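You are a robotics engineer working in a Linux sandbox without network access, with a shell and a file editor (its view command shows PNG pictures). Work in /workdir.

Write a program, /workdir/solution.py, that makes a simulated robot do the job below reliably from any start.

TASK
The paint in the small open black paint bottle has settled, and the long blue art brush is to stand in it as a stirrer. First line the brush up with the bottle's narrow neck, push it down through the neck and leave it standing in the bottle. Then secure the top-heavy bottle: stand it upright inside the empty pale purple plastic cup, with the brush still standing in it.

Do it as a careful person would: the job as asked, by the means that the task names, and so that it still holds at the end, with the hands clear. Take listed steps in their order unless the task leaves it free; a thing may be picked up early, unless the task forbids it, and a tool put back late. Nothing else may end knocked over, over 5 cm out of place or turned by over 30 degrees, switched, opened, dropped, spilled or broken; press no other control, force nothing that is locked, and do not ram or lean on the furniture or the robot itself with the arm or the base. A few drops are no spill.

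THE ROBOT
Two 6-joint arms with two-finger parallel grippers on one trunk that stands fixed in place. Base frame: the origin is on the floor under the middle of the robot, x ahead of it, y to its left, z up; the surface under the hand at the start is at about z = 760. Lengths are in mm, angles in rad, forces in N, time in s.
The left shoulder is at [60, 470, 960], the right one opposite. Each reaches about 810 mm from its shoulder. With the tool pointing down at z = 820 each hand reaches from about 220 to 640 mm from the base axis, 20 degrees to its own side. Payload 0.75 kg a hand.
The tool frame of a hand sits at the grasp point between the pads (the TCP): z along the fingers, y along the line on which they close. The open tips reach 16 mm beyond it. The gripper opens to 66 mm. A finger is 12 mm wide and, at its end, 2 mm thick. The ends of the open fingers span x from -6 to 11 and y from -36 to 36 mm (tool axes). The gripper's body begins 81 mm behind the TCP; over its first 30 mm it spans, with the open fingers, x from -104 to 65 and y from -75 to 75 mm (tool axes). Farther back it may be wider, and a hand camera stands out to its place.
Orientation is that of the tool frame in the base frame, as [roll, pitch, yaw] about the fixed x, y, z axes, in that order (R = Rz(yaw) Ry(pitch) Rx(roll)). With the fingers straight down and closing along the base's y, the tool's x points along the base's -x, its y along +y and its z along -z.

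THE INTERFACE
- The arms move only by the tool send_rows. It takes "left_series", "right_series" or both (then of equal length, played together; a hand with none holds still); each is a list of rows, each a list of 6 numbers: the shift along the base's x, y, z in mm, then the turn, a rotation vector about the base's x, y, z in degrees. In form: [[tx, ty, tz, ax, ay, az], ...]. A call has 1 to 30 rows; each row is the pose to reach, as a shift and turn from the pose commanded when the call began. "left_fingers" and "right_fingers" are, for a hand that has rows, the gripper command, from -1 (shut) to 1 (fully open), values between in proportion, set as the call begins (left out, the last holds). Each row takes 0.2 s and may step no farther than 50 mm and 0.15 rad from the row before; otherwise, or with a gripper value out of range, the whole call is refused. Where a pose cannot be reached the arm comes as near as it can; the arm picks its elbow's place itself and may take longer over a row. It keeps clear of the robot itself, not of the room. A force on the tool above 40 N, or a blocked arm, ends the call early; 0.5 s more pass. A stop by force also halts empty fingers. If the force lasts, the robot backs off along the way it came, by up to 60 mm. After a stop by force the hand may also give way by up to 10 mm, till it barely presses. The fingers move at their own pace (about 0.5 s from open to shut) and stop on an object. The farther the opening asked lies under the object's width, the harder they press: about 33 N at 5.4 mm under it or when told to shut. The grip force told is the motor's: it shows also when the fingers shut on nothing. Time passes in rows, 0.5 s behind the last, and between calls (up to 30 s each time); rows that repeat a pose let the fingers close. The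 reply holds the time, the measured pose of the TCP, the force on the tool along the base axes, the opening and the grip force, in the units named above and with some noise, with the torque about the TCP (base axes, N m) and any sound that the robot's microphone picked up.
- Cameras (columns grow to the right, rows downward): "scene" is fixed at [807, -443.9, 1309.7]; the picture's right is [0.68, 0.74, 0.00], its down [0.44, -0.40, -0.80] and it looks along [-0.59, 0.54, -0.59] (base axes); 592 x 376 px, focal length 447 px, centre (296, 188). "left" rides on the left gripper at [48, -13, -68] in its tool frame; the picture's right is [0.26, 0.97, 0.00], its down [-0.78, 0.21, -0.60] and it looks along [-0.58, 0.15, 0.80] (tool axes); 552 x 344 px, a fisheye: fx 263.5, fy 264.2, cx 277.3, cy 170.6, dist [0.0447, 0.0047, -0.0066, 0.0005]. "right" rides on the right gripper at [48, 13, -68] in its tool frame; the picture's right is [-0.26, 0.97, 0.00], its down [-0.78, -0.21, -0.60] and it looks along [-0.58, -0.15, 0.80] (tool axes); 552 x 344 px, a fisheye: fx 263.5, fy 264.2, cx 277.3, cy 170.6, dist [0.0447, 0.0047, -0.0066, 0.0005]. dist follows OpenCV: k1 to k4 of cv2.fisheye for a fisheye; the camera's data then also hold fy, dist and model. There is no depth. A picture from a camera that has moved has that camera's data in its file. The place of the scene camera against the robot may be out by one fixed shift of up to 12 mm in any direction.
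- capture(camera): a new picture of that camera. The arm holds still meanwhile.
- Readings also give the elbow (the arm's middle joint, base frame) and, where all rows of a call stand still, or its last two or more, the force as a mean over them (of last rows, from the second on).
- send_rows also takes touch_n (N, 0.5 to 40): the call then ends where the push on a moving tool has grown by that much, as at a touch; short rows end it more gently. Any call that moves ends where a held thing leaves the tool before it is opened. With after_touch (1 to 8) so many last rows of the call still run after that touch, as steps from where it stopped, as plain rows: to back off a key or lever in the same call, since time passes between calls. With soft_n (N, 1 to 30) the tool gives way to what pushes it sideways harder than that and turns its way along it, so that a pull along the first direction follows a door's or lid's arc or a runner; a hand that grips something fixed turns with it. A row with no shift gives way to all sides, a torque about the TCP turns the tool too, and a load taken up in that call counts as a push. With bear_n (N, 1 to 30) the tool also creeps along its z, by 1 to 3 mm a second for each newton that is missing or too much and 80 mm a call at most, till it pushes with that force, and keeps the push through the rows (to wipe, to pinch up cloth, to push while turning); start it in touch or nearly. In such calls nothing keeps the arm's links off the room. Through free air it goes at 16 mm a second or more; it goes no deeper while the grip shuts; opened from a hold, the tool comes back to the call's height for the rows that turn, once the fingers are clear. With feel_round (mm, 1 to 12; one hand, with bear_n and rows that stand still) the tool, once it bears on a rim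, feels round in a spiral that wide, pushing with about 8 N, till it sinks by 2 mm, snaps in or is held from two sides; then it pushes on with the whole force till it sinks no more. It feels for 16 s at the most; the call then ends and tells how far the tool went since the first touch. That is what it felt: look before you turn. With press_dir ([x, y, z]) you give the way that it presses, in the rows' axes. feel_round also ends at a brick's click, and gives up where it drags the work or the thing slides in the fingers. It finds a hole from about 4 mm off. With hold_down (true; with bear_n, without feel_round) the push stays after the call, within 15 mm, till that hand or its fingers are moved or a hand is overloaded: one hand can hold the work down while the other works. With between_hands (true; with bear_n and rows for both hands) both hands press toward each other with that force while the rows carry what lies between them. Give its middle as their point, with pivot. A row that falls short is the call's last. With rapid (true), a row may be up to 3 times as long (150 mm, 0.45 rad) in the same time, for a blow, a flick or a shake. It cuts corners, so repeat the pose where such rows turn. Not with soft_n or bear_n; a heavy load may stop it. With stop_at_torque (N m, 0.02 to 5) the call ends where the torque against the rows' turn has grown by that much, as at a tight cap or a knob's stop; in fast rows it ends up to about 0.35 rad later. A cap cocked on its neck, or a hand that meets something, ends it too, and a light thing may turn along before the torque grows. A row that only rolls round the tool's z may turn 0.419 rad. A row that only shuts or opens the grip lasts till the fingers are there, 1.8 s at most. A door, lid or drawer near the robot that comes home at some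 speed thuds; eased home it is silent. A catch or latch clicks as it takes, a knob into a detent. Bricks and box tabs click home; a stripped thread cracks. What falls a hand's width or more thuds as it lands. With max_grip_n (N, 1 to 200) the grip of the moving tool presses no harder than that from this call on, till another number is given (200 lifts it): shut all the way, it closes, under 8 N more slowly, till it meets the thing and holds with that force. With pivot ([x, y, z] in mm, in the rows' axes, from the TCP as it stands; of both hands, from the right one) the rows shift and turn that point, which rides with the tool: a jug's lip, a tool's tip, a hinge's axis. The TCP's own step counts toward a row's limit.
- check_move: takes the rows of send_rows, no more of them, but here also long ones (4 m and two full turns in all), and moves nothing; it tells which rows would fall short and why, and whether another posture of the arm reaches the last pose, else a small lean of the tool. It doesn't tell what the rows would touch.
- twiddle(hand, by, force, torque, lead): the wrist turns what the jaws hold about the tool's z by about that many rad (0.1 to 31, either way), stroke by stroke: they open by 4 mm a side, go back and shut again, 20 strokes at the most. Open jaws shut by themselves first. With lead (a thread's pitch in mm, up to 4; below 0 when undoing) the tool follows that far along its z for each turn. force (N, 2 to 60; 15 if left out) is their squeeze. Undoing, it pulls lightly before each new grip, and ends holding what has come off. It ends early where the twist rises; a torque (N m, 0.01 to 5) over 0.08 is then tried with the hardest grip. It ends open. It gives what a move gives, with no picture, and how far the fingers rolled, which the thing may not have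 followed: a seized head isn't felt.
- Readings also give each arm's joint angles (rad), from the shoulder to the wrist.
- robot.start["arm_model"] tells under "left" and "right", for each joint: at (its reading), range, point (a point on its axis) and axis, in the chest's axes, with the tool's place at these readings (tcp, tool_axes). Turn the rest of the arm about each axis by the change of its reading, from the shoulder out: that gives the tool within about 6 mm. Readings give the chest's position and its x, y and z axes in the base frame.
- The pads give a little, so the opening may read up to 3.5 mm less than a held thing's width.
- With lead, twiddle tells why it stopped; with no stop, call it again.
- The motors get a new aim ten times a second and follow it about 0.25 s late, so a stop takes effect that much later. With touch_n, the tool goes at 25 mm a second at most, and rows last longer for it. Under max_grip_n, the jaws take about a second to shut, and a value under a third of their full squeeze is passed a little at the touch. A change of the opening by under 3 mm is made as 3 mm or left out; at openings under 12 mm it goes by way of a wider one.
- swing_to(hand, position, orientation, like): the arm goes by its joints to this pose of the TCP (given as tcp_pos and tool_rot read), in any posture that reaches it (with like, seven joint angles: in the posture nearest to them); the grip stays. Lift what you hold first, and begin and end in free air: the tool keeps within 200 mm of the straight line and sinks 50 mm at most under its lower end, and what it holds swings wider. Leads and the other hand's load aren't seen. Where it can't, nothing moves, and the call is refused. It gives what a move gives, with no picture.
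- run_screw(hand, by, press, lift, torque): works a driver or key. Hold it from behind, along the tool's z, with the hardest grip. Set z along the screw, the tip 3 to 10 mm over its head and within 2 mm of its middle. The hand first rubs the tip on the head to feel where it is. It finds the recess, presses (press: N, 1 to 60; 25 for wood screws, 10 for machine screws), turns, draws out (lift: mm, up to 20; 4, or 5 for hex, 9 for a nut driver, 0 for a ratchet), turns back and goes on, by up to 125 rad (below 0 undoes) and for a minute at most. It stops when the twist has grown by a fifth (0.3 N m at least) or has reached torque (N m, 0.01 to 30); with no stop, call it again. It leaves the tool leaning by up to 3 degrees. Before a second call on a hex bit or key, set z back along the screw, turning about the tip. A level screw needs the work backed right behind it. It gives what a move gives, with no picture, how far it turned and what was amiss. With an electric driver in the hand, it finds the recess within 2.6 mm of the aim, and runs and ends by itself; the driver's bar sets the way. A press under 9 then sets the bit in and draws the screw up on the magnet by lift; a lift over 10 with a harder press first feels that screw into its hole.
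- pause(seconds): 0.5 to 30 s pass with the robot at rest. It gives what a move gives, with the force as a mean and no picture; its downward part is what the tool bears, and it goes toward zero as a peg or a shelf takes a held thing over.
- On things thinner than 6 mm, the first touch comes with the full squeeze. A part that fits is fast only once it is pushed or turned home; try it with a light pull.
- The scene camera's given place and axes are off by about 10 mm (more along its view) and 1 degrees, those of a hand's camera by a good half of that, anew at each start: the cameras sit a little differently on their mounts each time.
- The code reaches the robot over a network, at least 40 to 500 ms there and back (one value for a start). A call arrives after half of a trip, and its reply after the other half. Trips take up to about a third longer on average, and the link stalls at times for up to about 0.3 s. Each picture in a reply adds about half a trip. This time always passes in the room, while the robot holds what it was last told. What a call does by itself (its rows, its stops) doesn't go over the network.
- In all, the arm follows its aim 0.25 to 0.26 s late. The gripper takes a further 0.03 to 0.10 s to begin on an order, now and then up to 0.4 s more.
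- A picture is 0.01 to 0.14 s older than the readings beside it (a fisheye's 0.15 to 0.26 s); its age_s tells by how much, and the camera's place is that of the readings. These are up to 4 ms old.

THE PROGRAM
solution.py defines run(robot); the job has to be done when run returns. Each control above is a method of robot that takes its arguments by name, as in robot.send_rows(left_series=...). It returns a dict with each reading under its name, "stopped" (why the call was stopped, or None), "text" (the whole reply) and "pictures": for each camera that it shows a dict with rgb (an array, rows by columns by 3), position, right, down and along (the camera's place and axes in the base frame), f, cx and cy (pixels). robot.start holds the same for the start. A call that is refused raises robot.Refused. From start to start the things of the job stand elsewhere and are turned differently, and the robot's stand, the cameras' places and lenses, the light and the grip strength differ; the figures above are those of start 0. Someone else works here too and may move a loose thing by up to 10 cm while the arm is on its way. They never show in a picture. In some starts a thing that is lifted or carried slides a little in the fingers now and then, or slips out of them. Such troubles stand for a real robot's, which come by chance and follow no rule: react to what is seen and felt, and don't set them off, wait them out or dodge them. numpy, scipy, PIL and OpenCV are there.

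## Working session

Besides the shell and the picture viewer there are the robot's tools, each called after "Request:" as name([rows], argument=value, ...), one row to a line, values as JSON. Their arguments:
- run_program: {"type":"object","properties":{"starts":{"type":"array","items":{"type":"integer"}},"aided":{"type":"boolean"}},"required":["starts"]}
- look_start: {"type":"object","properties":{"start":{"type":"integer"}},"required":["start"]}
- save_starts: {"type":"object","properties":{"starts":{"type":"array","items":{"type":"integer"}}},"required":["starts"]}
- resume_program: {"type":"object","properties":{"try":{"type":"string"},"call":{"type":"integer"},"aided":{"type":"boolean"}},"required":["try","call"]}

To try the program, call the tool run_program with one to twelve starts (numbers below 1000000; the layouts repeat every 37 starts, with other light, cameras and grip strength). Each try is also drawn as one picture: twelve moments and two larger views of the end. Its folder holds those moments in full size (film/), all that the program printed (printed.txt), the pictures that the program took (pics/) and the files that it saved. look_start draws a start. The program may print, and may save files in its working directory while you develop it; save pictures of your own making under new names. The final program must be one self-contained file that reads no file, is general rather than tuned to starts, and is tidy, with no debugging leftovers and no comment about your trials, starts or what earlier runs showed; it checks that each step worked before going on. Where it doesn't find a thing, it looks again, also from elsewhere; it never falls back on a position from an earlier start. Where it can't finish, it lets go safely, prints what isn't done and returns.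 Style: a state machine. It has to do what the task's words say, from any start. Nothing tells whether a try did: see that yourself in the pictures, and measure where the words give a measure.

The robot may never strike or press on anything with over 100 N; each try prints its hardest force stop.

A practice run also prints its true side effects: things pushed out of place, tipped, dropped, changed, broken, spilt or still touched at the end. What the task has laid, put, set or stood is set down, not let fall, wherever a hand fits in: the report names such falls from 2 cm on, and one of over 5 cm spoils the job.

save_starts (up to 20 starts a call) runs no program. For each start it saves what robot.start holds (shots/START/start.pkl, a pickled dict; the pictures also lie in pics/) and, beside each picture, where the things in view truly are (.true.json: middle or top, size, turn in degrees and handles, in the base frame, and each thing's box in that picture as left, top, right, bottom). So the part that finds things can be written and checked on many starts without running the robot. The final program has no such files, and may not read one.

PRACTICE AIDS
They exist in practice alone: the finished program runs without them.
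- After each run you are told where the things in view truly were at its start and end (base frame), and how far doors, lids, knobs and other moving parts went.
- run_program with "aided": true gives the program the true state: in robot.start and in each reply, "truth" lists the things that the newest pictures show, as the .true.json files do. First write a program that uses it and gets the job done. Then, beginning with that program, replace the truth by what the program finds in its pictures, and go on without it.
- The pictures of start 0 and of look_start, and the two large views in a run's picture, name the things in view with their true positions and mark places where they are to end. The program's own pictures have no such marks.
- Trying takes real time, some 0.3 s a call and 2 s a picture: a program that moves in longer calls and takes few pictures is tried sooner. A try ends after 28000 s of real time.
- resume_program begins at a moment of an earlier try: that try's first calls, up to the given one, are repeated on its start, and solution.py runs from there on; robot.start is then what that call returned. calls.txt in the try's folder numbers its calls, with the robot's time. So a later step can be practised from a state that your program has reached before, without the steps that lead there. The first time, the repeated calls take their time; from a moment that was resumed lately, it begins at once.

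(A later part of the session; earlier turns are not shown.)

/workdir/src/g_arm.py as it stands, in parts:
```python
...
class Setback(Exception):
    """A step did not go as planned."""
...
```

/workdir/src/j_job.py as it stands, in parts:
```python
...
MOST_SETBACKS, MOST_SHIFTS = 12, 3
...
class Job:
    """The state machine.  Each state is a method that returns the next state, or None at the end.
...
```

Request:
resume_program(try="025_start18", call=53, aided=true)

```text
start 18: the program ran to its end; ended at 415 s after 273 calls; force stops 0; side effects: none; picture: runs/032_start18/film.png
truly, at the start (base frame, mm): art brush middle [420.0, -51.0, 765.0], turned 1.0 degrees; paint black top [461.0, 91.0, 764.0], turned -29.0 degrees; black paint bottle middle [461.0, 91.0, 808.0], turned -29.0 degrees; lilac cup top [322.0, 76.0, 764.0], turned -35.0 degrees; marker pen cap middle [342.0, 338.0, 877.0], turned 90.0 degrees; marker pen cap middle [327.0, 352.0, 877.0], turned 90.0 degrees; plastic cup middle [322.0, 76.0, 797.0], turned -35.0 degrees; marker pen middle [342.0, 338.0, 827.0], turned 90.0 degrees; marker pen middle [327.0, 352.0, 827.0], turned 90.0 degrees; pen pot middle [350.0, 360.0, 809.0], turned 90.0 degrees; ball of twine middle [480.0, 350.0, 795.0], turned 90.0 degrees; lid middle [520.0, 140.0, 768.0], turned 90.0 degrees; black lacing cord middle [560.0, -105.0, 761.0]; mask cut-out middle [595.0, -5.0, 761.0], turned -180.0 degrees; awl middle [618.0, -142.0, 767.0], turned -93.0 degrees; punch lever middle [593.0, -270.0, 826.0], turned to -0.0 degrees (shut 0.0, open 24.0)
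truly, at the end (base frame, mm): art brush middle [323.0, 74.0, 881.0], turned 104.0 degrees; paint black top [322.0, 76.0, 768.0], turned -60.0 degrees; black paint bottle middle [322.0, 76.0, 812.0], turned -60.0 degrees; lilac cup top [322.0, 76.0, 764.0], turned -35.0 degrees; marker pen cap middle [327.0, 352.0, 877.0], turned 90.0 degrees; marker pen cap middle [342.0, 338.0, 877.0], turned 90.0 degrees; marker pen middle [327.0, 352.0, 827.0], turned 90.0 degrees; marker pen middle [342.0, 338.0, 827.0], turned 90.0 degrees; slop tub middle [370.0, 500.0, 817.0], turned 90.0 degrees; pen pot middle [350.0, 360.0, 809.0], turned 90.0 degrees; ball of twine middle [480.0, 350.0, 795.0], turned 90.0 degrees; punch lever middle [593.0, -270.0, 826.0], turned to -0.0 degrees (shut 0.0, open 24.0)
truly, parts that move: punch lever turns from 0 (shut) to 24 (open) degrees: -0 at the start, -0 to -0 on the way, -0 at the end; punch pin slides from 0 (shut) to 6 (open) mm: -0 at the start, -0 to -0 on the way, -0 at the end
line_up: the bottle is not where it was expected
lift_bottle: the bottle has moved
carry_bottle: the bottle is not where it was expected
The brush stands in the bottle, and the bottle stands in the cup.
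```

```bash
cd /workdir && cat src/a_head.py src/g_arm.py src/h_eyes.py; cat dev/s dev/w
```

```text
"""Stand the blue brush in the open paint bottle, then stand the bottle in the purple cup.

One hand works while the other carries its camera round the work.  The arm readings are
too coarse for the narrow neck, so every close step is steered by the outlines of the
brush, the bottle and the cup, fitted to the pictures.  Lengths are in mm, angles in rad.
"""
import copy
import itertools

import cv2
import numpy as np
from scipy.ndimage import binary_opening, distance_transform_edt, map_coordinates, maximum_filter
from scipy.sparse.csgraph import dijkstra
from scipy.spatial.transform import Rotation

TABLE = 760.0
UP = np.array([0.0, 0.0, 1.0])
HANDS = ('right', 'left')
OTHER = {'right': 'left', 'left': 'right'}
SIDE = {'right': 1.0, 'left': -1.0}


# ---------------------------------------------------------------- geometry

def norm(v):
    return np.linalg.norm(v, axis=-1)


def unit(v):
    v = np.asarray(v, float)
    return v / np.maximum(norm(v), 1e-12)[..., None]


def flat(v):
    return np.asarray(v, float) * [1.0, 1.0, 0.0]


def heading(angle):
    return np.stack([np.cos(angle), np.sin(angle), 0.0 * np.asarray(angle)], -1)


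def bearing(v):
    return np.arctan2(v[..., 1], v[..., 0])


def wrap(angle):
    return (angle + np.pi) % (2 * np.pi) - np.pi


def turn(vector):
    return cv2.Rodrigues(np.asarray(vector, float))[0]


def turn_vector(matrix):
    return Rotation.from_matrix(matrix).as_rotvec()


def turn_between(a, b):
    """The shortest turn that takes direction a to direction b, as a rotation vector."""
    cross = np.cross(a, b)
    return unit(cross) * np.arctan2(norm(cross), a @ b)


def smooth_step(x, low, high):
    return np.clip((x - low) / (high - low), 0.0, 1.0)


class Pose:
    """A rigid frame: its place and its axes (as columns)."""

    def __init__(self, place=(0.0, 0.0, 0.0), axes=None):
        self.place = np.array(place, float)
        self.axes = np.eye(3) if axes is None else np.array(axes, float)

    def __matmul__(self, other):
        return Pose(self.apply(other.place), self.axes @ other.axes)

    def apply(self, points):
        return np.asarray(points, float) @ self.axes.T + self.place

    def inverse(self):
        return Pose(-self.place @ self.axes, self.axes.T)

    def shifted(self, shift):
        return Pose(self.place + shift, self.axes)

    def turned(self, vector, about):
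        matrix = turn(vector)
        return Pose(about + matrix @ (self.place - about), matrix @ self.axes)


# ---------------------------------------------------------------- driving an arm

PLAY = np.array([2.0, 11.0, 7.0, 1.5, 3.0, 1.5]) / 1000.0
SAG = np.array([0.0, 15.5, 7.0, 0.0, 3.5, 0.0]) / 1000.0
LEAST_TURN = np.array([0.6, 3.0, 2.0, 2.0, 2.0, 2.0]) / 1000.0
SHOULDER_LOAD = np.array([0.0, 0.02, 0.0, 0.0, 0.0, 0.0]) / 1000.0
GRIP_WIDTHS = {BRUSH: (1.2, 11.0), BOTTLE: (12.5, 19.5)}


class Setback(Exception):
    """A step did not go as planned."""


class Arm:
    """One arm, steered by its readings.

    Each joint sags under its command, and friction leaves it some play to either side.  The
    arm keeps count of its command, takes up the play before a move and centres it afterwards,
    so that the joints do not creep.  `load` lists what it carries (tool frame), first the thing
    in its fingers; `haven` is the pose at which it last left free air.
    """

    def __init__(self, robot, hand):
        self.robot, self.hand = robot, hand
        self.load = ()
        self.partner = self.nominal_mount = self.mount = self.blank = None
        self.read(robot.start)
        self.haven = self.tool
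        self.command = self.joints + self.lead(self.joints, 0.0)

    def read(self, reply):
        self.joints = np.delete(np.array(reply[self.hand + '_joint angles'], float), 2)
        self.tool = Pose(reply[self.hand + '_tcp_pos'],
                         Rotation.from_euler('xyz', reply[self.hand + '_tool_rot']).as_matrix())
        self.opening = reply[self.hand + '_opening']

    def take(self, reply, command):
        self.read(reply)
        self.partner.read(reply)
        self.command = command
        if reply['stopped']:
            self.command = self.joints + self.lead(self.joints, 0.0)
        for arm in (self, self.partner):
            if arm.load and arm.opening < GRIP_WIDTHS[arm.load[0].shape][0]:
                lost, arm.load = arm.load[0], arm.load[1:] if arm.opening > GRIP_WIDTHS[BRUSH][0] else ()
                raise Setback(f'the {lost.shape.name} has slipped out of the fingers')
        if reply['stopped']:
            raise Setback(f"the {self.hand} arm was stopped: {reply['stopped']}")

    def balls(self):
        return arm_balls(self.hand, self.joints, self.opening, self.load)

    def lead(self, joints, ways):
        """How far the command must be from the joints to move them up (1), down (-1) or not at all (0)."""
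        place, _, wrist, _ = arm_frames(self.hand, joints)
        load = SHOULDER_LOAD * norm(flat((place + wrist) / 2 - shoulder(self.hand)))
        return (PLAY + load) * ways - SAG - load

    def course(self, goal, step=20.0):
        """Postures on the straight way to a pose, or None.  The first is the present one."""
        options = postures(self.hand, [self.tool, *line(self.tool, goal, step)])
        jumps = np.abs(np.diff(options, axis=1, prepend=np.broadcast_to(self.joints, (2, 1, 6)))).max((1, 2))
        jumps = np.nan_to_num(jumps, nan=9.0)
        return options[np.argmin(jumps)] if jumps.min() < 0.7 else None

    def send(self, commands):
        origin = pose = tool_pose(self.hand, self.command)
        rows = []
        for joints in commands:
            for pose in line(pose, tool_pose(self.hand, joints), 48.0, 0.14):
                twist = np.degrees(turn_vector(pose.axes @ origin.axes.T))
                rows.append([*map(float, pose.place - origin.place), *map(float, twist)])
        self.take(self.robot.send_rows(**{self.hand + '_series': rows + rows[-1:]}), commands[-1])

    def follow(self, course):
        """Drive through a list of postures, from the present one, in one call."""
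        lead, mark, commands = self.command - course[0], course[0], []
        for last, joints in zip(course, course[1:]):
            moves = np.abs(joints - mark) > LEAST_TURN
            ways = np.sign(joints - mark) * moves
            wanted = self.lead(joints, ways)
            lead = np.where(moves & (((wanted - lead) * ways > 0) | (np.abs(joints - course[0]) > 0.05)), wanted, lead)
            mark = np.where(moves, joints, mark)
            commands += [joints + lead] if commands else [last + lead, joints + lead]
        self.send(commands)

    def move(self, goal, step=20.0):
        """Move the tool in a straight line, `step` mm a row.  With a load the grip is checked every few rows."""
        course = self.course(goal, step)
        if course is None:
            raise Setback(f'the {self.hand} arm has no straight way to its goal')
        rows = 3 if self.load else 20
        for first in range(0, len(course) - 1, rows):
            self.follow(course[first:first + rows + 1])
        if norm(goal.place - self.tool.place) > 25.0:
            raise Setback(f'the {self.hand} arm fell short of its goal')

    def go(self, goal, step=20.0, within=5.0):
        """Move the tool in a straight line, trim its place to `within` mm and rest there."""
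        for _ in range(3):
            self.move(goal, step)
            if norm(goal.place - self.tool.place) <= within:
                break
        self.rest()

    def touch_down(self, goal):
        """Lower the tool to a pose and a little past it, until it is held up, and rest there.

        Gives the height over that pose at which it was held up, or None if it met nothing.
        """
        lag, height = 0.0, self.tool.place[2] - goal.place[2]
        while lag < 5.0 and height > -18.0:
            step = np.clip(height - 5.0, 3.0, 8.0)
            aim = goal.shifted((height - step) * UP)
            if height < 0.0 and self.course(aim) is None:
                break
            self.move(aim, 6.0)
            short, height = self.tool.place[2] - aim.place[2], self.tool.place[2] - goal.place[2]
            lag = lag + short if short > 0.4 * step else 0.0
        self.rest()
        return height if lag >= 5.0 else None

    def rest(self):
        self.send([self.joints + self.lead(self.joints, 0.0)])

    def swing(self, joints, splits=3):
        """Go to a posture by the joints, through free air.  A swing that is refused is made in halves."""
        command = joints + self.lead(joints, np.sign(joints - self.joints) * (np.abs(joints - self.joints) > 0.05))
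        goal = tool_pose(self.hand, command)
        try:
            self.take(self.robot.swing_to(
                hand=self.hand, position=goal.place.tolist(), like=np.insert(command, 2, 0.0).tolist(),
                orientation=Rotation.from_matrix(goal.axes).as_euler('xyz').tolist()), command)
        except self.robot.Refused as refusal:
            if not splits:
                raise Setback(f'the {self.hand} arm cannot swing: {refusal}')
            self.swing((self.joints + joints) / 2, splits - 1)
            self.swing(joints, splits - 1)

    def set_fingers(self, opening, **options):
        order = {self.hand + '_series': [[0.0] * 6] * 4,
                 self.hand + '_fingers': min(2.0 * opening / WIDE_OPEN - 1.0, 1.0)}
        self.take(self.robot.send_rows(**order, **options), self.command)

    def grip(self, things):
        """Shut the fingers on the first of the things (tool frame), and check that it is in them."""
        self.set_fingers(0.0)
        least, most = GRIP_WIDTHS[things[0].shape]
        if not least < self.opening < most:
            raise Setback(f'the fingers did not close on the {things[0].shape.name}')
        self.load = things

    def let_go(self, opening):
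        self.load = ()
        self.set_fingers(opening)
        self.go(backed_off(self.tool, 70.0), 12.0, 10.0)
        self.haven = self.tool

    def withdraw(self):
        """Go back into free air: straight up with a load, else backward with the fingers open."""
        back = self.haven.place - self.tool.place
        if self.load:
            shift = max(back[2], 0.0) * UP
        else:
            self.set_fingers(max(self.opening, BRUSH_OPENING))
            shift = min(back @ self.tool.axes[:, 2], 0.0) * self.tool.axes[:, 2]
        goal, self.haven = self.tool.shifted(shift), self.tool
        if norm(shift) > 5.0:
            self.go(goal, 10.0, 10.0)
            self.haven = self.tool


# ---------------------------------------------------------------- looking

class Eyes:
    """Takes pictures and finds things in them."""

    def __init__(self, robot, arms):
        self.robot, self.arms, self.wood = robot, arms, {}
        pictures = robot.start['pictures']
        for hand, arm in arms.items():
            arm.nominal_mount = arm.mount = arm.tool.inverse() @ View(pictures[hand]).given

    def look(self, camera):
        picture = self.robot.capture(camera=camera)['pictures'][camera]
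        view = View(picture, self.wood.get(camera))
        self.wood[camera] = view.wood
        if camera in self.arms:
            arm = self.arms[camera]
            view.tool, view.opening = view.given @ arm.nominal_mount.inverse(), arm.opening
            self.place_camera(view, arm)
        return view

    @staticmethod
    def place_camera(view, arm):
        view.given = view.pose = view.tool @ arm.mount
        view.pivot, view.slack = view.tool.place, (10.0, 0.06)
        view.mask(finger_cover(view, view.tool, view.opening))

    def look_past_fingers(self, arm):
        """A hand's picture with its fingers wide open, and one that shows what they hide."""
        arm.set_fingers(0.0)
        shut = self.look(arm.hand)
        arm.set_fingers(WIDE_OPEN)
        return self.look(arm.hand), shut

    def calibrate(self, arm, pairs):
        """Find a hand's camera in the tool frame from the open fingers in pairs of pictures."""
        for wide, _ in pairs:
            wide.mask()
        arm.mount, agreement = fit_mount([wide for wide, _ in pairs], arm.nominal_mount)
        if agreement < 0.5:
            raise Setback(f'the {arm.hand} camera does not show its fingers clearly')
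        arm.blank = copy.copy(pairs[0][0])
        arm.blank.tool = Pose()
        for view in (arm.blank, *itertools.chain(*pairs)):
            self.place_camera(view, arm)


def agreed_place(views, shape):
    """The place of a shape on the table on which most pictures agree, and its sighting in each; or None."""
    finds = [(number, sighting(view, rough, may_turn=True))
             for number, view in enumerate(views) for rough in search_table(view, shape)]
    finds = [(number, seen, seen.moved(views[number].pose))
             for number, seen in sorted(finds, key=lambda find: find[1].score) if seen.score > 0.25]
    best, best_score = None, 0.55
    for _, _, thing in finds:
        group = {number: (seen, placed) for number, seen, placed in finds
                 if norm(placed.middle - thing.middle) < 60.0 and abs(placed.axis @ thing.axis) > 0.95}
        score = sum(seen.score ** 2 for seen, _ in group.values()) ** 0.5
        if score >= best_score:
            best, best_score = (thing, group), score
    if best is None:
        return None
    thing, group = best
    if sum(seen.score * seen.taper * (placed.axis @ thing.axis) for seen, placed in group.values()) < 0.0:
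        thing = thing.reversed()
    return thing.on_table(), {number: seen if placed.axis @ thing.axis > 0.0 else seen.reversed()
                              for number, (seen, placed) in group.items()}


def find_on_table(views, shapes):
    """Those of the shapes that the pictures show on the table, each mapped to its thing."""
    things, sightings = [], {}
    for found in filter(None, (agreed_place(views, shape) for shape in shapes)):
        sightings.update({(number, len(things)): seen for number, seen in found[1].items()})
        things.append(found[0])
    if things:
        fit(views, things, sightings)
    return {thing.shape: thing for thing in things}


def spot(view, guess, spread, tilt, extent=WHOLE, screens=()):
    """A thing's sighting in one picture near where it is expected, or None."""
    heights = np.arange(max(extent[0], -60.0), min(extent[1], 300.0), 2.0)
    heights = heights[view.sees(guess.at(heights))]
    if np.sum(guess.shape.radius(heights) > 0.0) < 10:
        return None
    extent = heights[0], heights[-1]
    finds = [sighting(view, rough, extent, screens=screens)
             for rough in (guess, *search_near(view, guess, spread, tilt, extent))]
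    best = max(finds, key=lambda seen: seen.score * seen.support
               / (spread ** 2 + norm(view.pose.apply(seen.middle) - guess.middle) ** 2))
    return best if best.score > 0.15 else None


def measure(views, base, other=None, extent=WHOLE, spread=45.0):
    """Fit a thing that stands on the table, and another that is in it or over it, to close pictures.

    The other is sought by its heights within `extent`.  The pictures' cameras are moved into
    one frame with both things.  Gives the things found.
    """
    things, sightings = [base.copy(True)] + ([other.copy(False)] if other else []), {}
    for number, view in enumerate(views):
        for index, thing in enumerate(things):
            if index:
                screen = sightings[number, 0].moved(view.pose)
                seen = spot(view, thing.moved(view.drift.shifted(screen.middle - base.middle)), 45.0, 0.3, extent, [screen])
            else:
                seen = spot(view, thing, spread, 0.12)
            if seen is None:
                raise Setback(f'the {thing.shape.name} is not where it was expected')
            sightings[number, index] = seen
    fit(views, things, sightings)
    for thing in things:
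        if thing.support < 0.33:
            raise Setback(f'the pictures do not agree on the {thing.shape.name}')
    return things


class Approach:
    """A hand's way to its grip on a thing that stands on the table, steered by the hand's own camera.

    `error` is how the hand lies off its readings: a shift, and a turn about the TCP.  `grip` and
    `aim` are the tool pose to reach and the thing, both in the frame of those readings.
    """

    def __init__(self, eyes, arm, thing, grip_of):
        self.eyes, self.arm, self.thing, self.grip_of = eyes, arm, thing, grip_of
        self.error = self.grip = self.aim = None

    def look(self, leeway):
        """Find the thing anew, within `leeway` mm of where it was."""
        view = self.eyes.look(self.arm.hand)
        if self.error:
            view.pivot, view.slack = view.tool.place + self.error.place, (2.5, 0.012)
            view.given = view.pose = Pose(view.pivot, self.error.axes @ view.tool.axes) @ self.arm.mount
        found, = measure([view], self.thing, spread=15.0 if self.error else 45.0)
        shift = flat(found.middle - self.thing.middle)
        if norm(shift - 0.4 * (shift @ found.axis) * found.axis) > leeway:
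            raise Setback(f'the {found.shape.name} has moved')
        truly, wanted = view.pose @ self.arm.mount.inverse(), self.grip_of(found)
        self.thing, self.error = found, Pose(truly.place - view.tool.place, truly.axes @ view.tool.axes.T)
        self.grip = Pose(wanted.place - self.error.place, self.error.axes.T @ wanted.axes)
        self.aim = found.moved(self.grip @ wanted.inverse())
#!/bin/bash
# short summary of runs
for d in /workdir/runs/$1*; do echo "#### $(basename $d)"; grep -v -E '\] (swing|move|ease_down|set_fingers|viewpoints|calibrate)|hand err|stops so far|^== (survey|recover|finish|lower)' $d/debug.txt | sed -E 's/ +/ /g; s/(bottle|cup|brush) \[[^]]*\] sup/\1/g; s/true centre diff/T/; s/measured/M/' | cut -c1-200; done
#!/bin/bash
# warnings only: setbacks, forces, swings and moves that end far off
for d in /workdir/runs/$1*; do echo "#### $(basename $d)"; python - $d <<'P'
import sys,re,numpy as np
L=[l for l in open(sys.argv[1]+'/debug.txt').read().split('\n') if not re.search(r"\['stops so far[^']*'\]",l)]; st=''
for i,l in enumerate(L):
    l=re.sub(' +',' ',l)
    if l.startswith('=='): st=l.split()[1]
    m=re.search(r'\] (swing|move).*err \[([^]]*)\]',l)
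    if m:
        e=np.array(m[2].split(),float)
        if np.linalg.norm(e)>(15 if m[1]=='swing' else 11): print(' ',st,l[:130])
    elif l.startswith('!!') or 'FORCE' in l or 'TEXT' in l or 'FAILED' in l or re.search('brush_pick|bottle_carry|bottle_shift',l): print(' ',st,l[:150])
    elif 'touch_down' in l: print('   down',l.split()[-1],end='')
    elif 'sup' in l and min(map(float,re.findall(r'sup ([\d.]+)',l)))<0.5: print(' ',st,re.sub(r'(bottle|cup|brush) \[[^]]*\] sup',r'\1',l)[:130])
print()
P
done
```

```bash
cd /workdir && ls runs | tail -5 && dev/s 032
```

```text
028_start15
029_start15
030_start15
031_start15
032_start18
#### 032_start18
== line_up call 53 t 64.9
 M0 [63, 67] FAILED the bottle is not where it was expected
!! Setback the bottle is not where it was expected
 [('bottle', [450.0, 91.0], 0.6), ('cup', [313.0, 78.0], 0.85), ('brush', [525.0, -55.0], 0.71)]
== line_up call 96 t 118.2
 M1 [104, 108] bottle 0.92 brush 0.81 offset [ -9.3 1.7 133.4] tilt [-1.2 -0.2]
 T [ -9. 2. 196.] M [-11.7 1.2 197.9] tilts 0 91
 M2 [112, 116] bottle 0.90 brush 0.96 offset [ 2.1 -0.3 110.6] tilt [-0.4 0.6]
 T [ 3. 0. 173.] M [ 1.2 0.8 175.1] tilts 0 90
== push_down call 116 t 145.5
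 M3 [125, 129] bottle 0.86 brush 0.87 offset [ 0.8 -0.9 64.6] tilt [-0.5 1.3]
 T [ 2. 1. 130.] M [ -0.3 1.6 129. ] tilts 0 90
 [139] touch_down 1.6 
== check_brush call 142 t 181.4
 M4 [143, 146] bottle 0.93 brush 0.98 offset [ 0.5 -0.5 4.5] tilt [0.5 0.5]
 T [ 2. 0. 69.] M [ 1.4 0.5 69. ] tilts 0 91
== lift_bottle call 146 t 185.0
 [146] bottle_carry 18 right [1.57, 0.35, 1.75] 
!! Setback the bottle has moved
 [('bottle', [453.0, 89.0], 0.53), ('cup', [316.0, 74.0], 0.85), ('brush', [453.0, 89.0], 0.0)]
== check_brush call 207 t 259.4
 M6 [211, 215] bottle 0.86 brush 0.96 offset [-0. -0.9 -4.9] tilt [0.6 0.7]
 T [ 2. 0. 69.] M [ 1.2 0.6 59.6] tilts 0 91
== lift_bottle call 215 t 271.2
 [215] bottle_carry 42 left [-1.92, 0.35, -2.09] 
== carry_bottle call 233 t 295.2
 M11 [247, 251] FAILED the bottle is not where it was expected
!! Setback the bottle is not where it was expected
 [('bottle', [453.0, 89.0], 0.53), ('cup', [303.0, 65.0], 0.93), ('brush', [453.0, 88.0], 0.0)]
== carry_bottle call 274 t 348.5
 M12 [285, 289] cup 0.92 bottle 0.69 offset [-3.6 -7. 98.1] tilt [-4.3 -2.1]
 T [ -8. -10. 110.] M [ -7.1 -8.7 109.5] tilts 0 5
 M13 [293, 296] cup 0.94 bottle 0.73 offset [ 1.9 1.2 85.4] tilt [-0.3 -0.8]
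 T [ 1. -1. 98.] M [ 1.7 0.5 96.9] tilts 0 1
 [310] touch_down -1.6 
== check_end call 313 t 402.2
 M14 [314, 318] cup 0.84 brush 0.81 offset [-1.7 -0.7 4.5] tilt [ 1.6 -0.1]
 T [ 1. -2. 84.] M [ 1.6 -0.9 80.4] tilts 0 91
```

View /workdir/runs/032_start18/film.png

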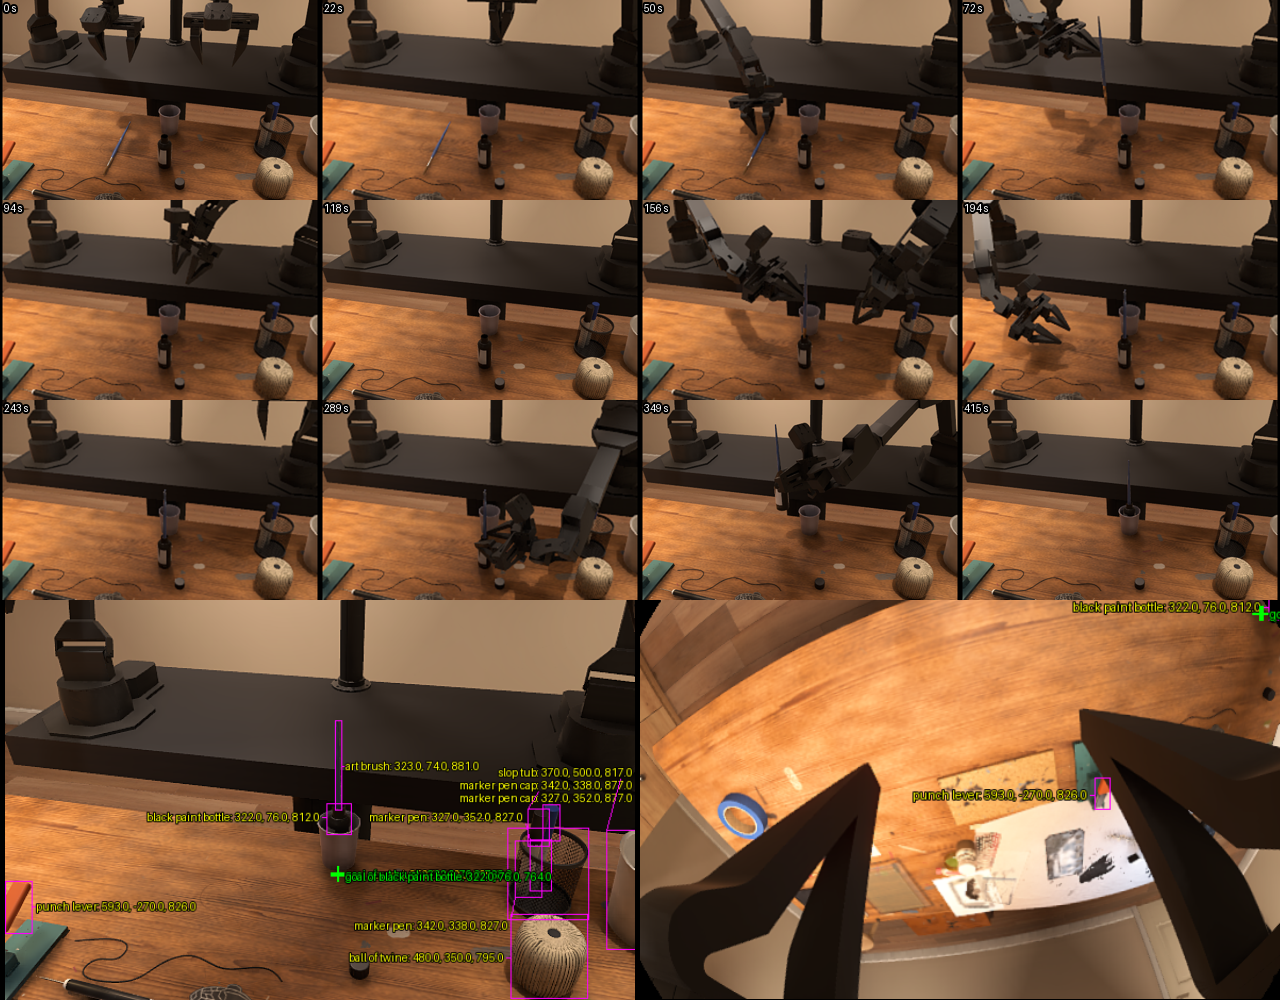

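```bash
cd /workdir && cat > dev/hook.py <<'E'
job.setbacks=MOST_SETBACKS
def _obs(s,b): raise Setback('forced for the test')
Job.observe=_obs
E
echo /workdir/runs/025_start18/state_53.pkl > dev/resume.txt; ./mk d
```

```text
1973 solution.py
```

Request:
resume_program(try="025_start18", call=53, aided=true)

```text
start 18: the program ran to its end; ended at 126 s after 47 calls; force stops 0; side effects: none; picture: runs/033_start18/film.png
truly, at the start (base frame, mm): art brush middle [420.0, -51.0, 765.0], turned 1.0 degrees; paint black top [461.0, 91.0, 764.0], turned -29.0 degrees; black paint bottle middle [461.0, 91.0, 808.0], turned -29.0 degrees; lilac cup top [322.0, 76.0, 764.0], turned -35.0 degrees; marker pen cap middle [342.0, 338.0, 877.0], turned 90.0 degrees; marker pen cap middle [327.0, 352.0, 877.0], turned 90.0 degrees; plastic cup middle [322.0, 76.0, 797.0], turned -35.0 degrees; marker pen middle [342.0, 338.0, 827.0], turned 90.0 degrees; marker pen middle [327.0, 352.0, 827.0], turned 90.0 degrees; pen pot middle [350.0, 360.0, 809.0], turned 90.0 degrees; ball of twine middle [480.0, 350.0, 795.0], turned 90.0 degrees; lid middle [520.0, 140.0, 768.0], turned 90.0 degrees; black lacing cord middle [560.0, -105.0, 761.0]; mask cut-out middle [595.0, -5.0, 761.0], turned -180.0 degrees; awl middle [618.0, -142.0, 767.0], turned -93.0 degrees; punch lever middle [593.0, -270.0, 826.0], turned to -0.0 degrees (shut 0.0, open 24.0)
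truly, at the end (base frame, mm): art brush middle [422.0, -44.0, 765.0], turned 1.0 degrees; paint black top [461.0, 91.0, 764.0], turned -29.0 degrees; black paint bottle middle [461.0, 91.0, 808.0], turned -29.0 degrees; lilac cup top [322.0, 76.0, 764.0], turned -35.0 degrees; marker pen cap middle [327.0, 352.0, 877.0], turned 90.0 degrees; marker pen cap middle [342.0, 338.0, 877.0], turned 90.0 degrees; marker pen middle [327.0, 352.0, 827.0], turned 90.0 degrees; marker pen middle [342.0, 338.0, 827.0], turned 90.0 degrees; slop tub middle [370.0, 500.0, 817.0], turned 90.0 degrees; pen pot middle [350.0, 360.0, 809.0], turned 90.0 degrees; ball of twine middle [480.0, 350.0, 795.0], turned 90.0 degrees; lid middle [600.0, 470.0, 852.0], turned 90.0 degrees; lid middle [600.0, 540.0, 852.0], turned 90.0 degrees; grey paint bottle middle [600.0, 470.0, 808.0], turned 90.0 degrees; punch lever middle [593.0, -270.0, 826.0], turned to -0.0 degrees (shut 0.0, open 24.0); white paint bottle middle [600.0, 540.0, 808.0], turned 90.0 degrees
truly, parts that move: punch lever turns from 0 (shut) to 24 (open) degrees: -0 at the start, -0 to -0 on the way, -0 at the end
line_up: forced for the test
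Not done: the brush does not stand in the bottle, and the bottle is not in the cup.
```

```bash
cd /workdir && echo /workdir/runs/025_start18/state_121.pkl > dev/resume.txt; ls runs/025_start18/state_*
```

```text
runs/025_start18/state_0.pkl
runs/025_start18/state_100.pkl
runs/025_start18/state_104.pkl
runs/025_start18/state_121.pkl
runs/025_start18/state_142.pkl
runs/025_start18/state_159.pkl
runs/025_start18/state_163.pkl
runs/025_start18/state_31.pkl
runs/025_start18/state_53.pkl
runs/025_start18/state_75.pkl
```

Request:
resume_program(try="025_start18", call=121, aided=true)

```text
start 18: the program ran to its end; ended at 209 s after 41 calls; force stops 0; side effects: none; picture: runs/034_start18/film.png
truly, at the start (base frame, mm): art brush middle [420.0, -51.0, 765.0], turned 1.0 degrees; paint black top [461.0, 91.0, 764.0], turned -29.0 degrees; black paint bottle middle [461.0, 91.0, 808.0], turned -29.0 degrees; lilac cup top [322.0, 76.0, 764.0], turned -35.0 degrees; marker pen cap middle [342.0, 338.0, 877.0], turned 90.0 degrees; marker pen cap middle [327.0, 352.0, 877.0], turned 90.0 degrees; plastic cup middle [322.0, 76.0, 797.0], turned -35.0 degrees; marker pen middle [342.0, 338.0, 827.0], turned 90.0 degrees; marker pen middle [327.0, 352.0, 827.0], turned 90.0 degrees; pen pot middle [350.0, 360.0, 809.0], turned 90.0 degrees; ball of twine middle [480.0, 350.0, 795.0], turned 90.0 degrees; lid middle [520.0, 140.0, 768.0], turned 90.0 degrees; black lacing cord middle [560.0, -105.0, 761.0]; mask cut-out middle [595.0, -5.0, 761.0], turned -180.0 degrees; awl middle [618.0, -142.0, 767.0], turned -93.0 degrees; punch lever middle [593.0, -270.0, 826.0], turned to -0.0 degrees (shut 0.0, open 24.0)
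truly, at the end (base frame, mm): art brush middle [461.0, 88.0, 876.0], turned 49.0 degrees; paint black top [463.0, 90.0, 764.0], turned -31.0 degrees; black paint bottle middle [463.0, 90.0, 808.0], turned -31.0 degrees; lilac cup top [322.0, 76.0, 764.0], turned -35.0 degrees; marker pen cap middle [327.0, 352.0, 877.0], turned 90.0 degrees; marker pen cap middle [342.0, 338.0, 877.0], turned 90.0 degrees; marker pen middle [327.0, 352.0, 827.0], turned 90.0 degrees; marker pen middle [342.0, 338.0, 827.0], turned 90.0 degrees; slop tub middle [370.0, 500.0, 817.0], turned 90.0 degrees; pen pot middle [350.0, 360.0, 809.0], turned 90.0 degrees; ball of twine middle [480.0, 350.0, 795.0], turned 90.0 degrees; lid middle [600.0, 470.0, 852.0], turned 90.0 degrees; lid middle [600.0, 540.0, 852.0], turned 90.0 degrees; grey paint bottle middle [600.0, 470.0, 808.0], turned 90.0 degrees; punch lever middle [593.0, -270.0, 826.0], turned to -0.0 degrees (shut 0.0, open 24.0); white paint bottle middle [600.0, 540.0, 808.0], turned 90.0 degrees
truly, parts that move: punch lever turns from 0 (shut) to 24 (open) degrees: -0 at the start, -0 to -0 on the way, -0 at the end
carry_bottle: forced for the test
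Not done: the bottle was not seen to stand in the cup with the brush in it.
```

```bash
cd /workdir && rm dev/hook.py && cp -r src bak/src_034 && ./mk d
```

```text
1973 solution.py
```

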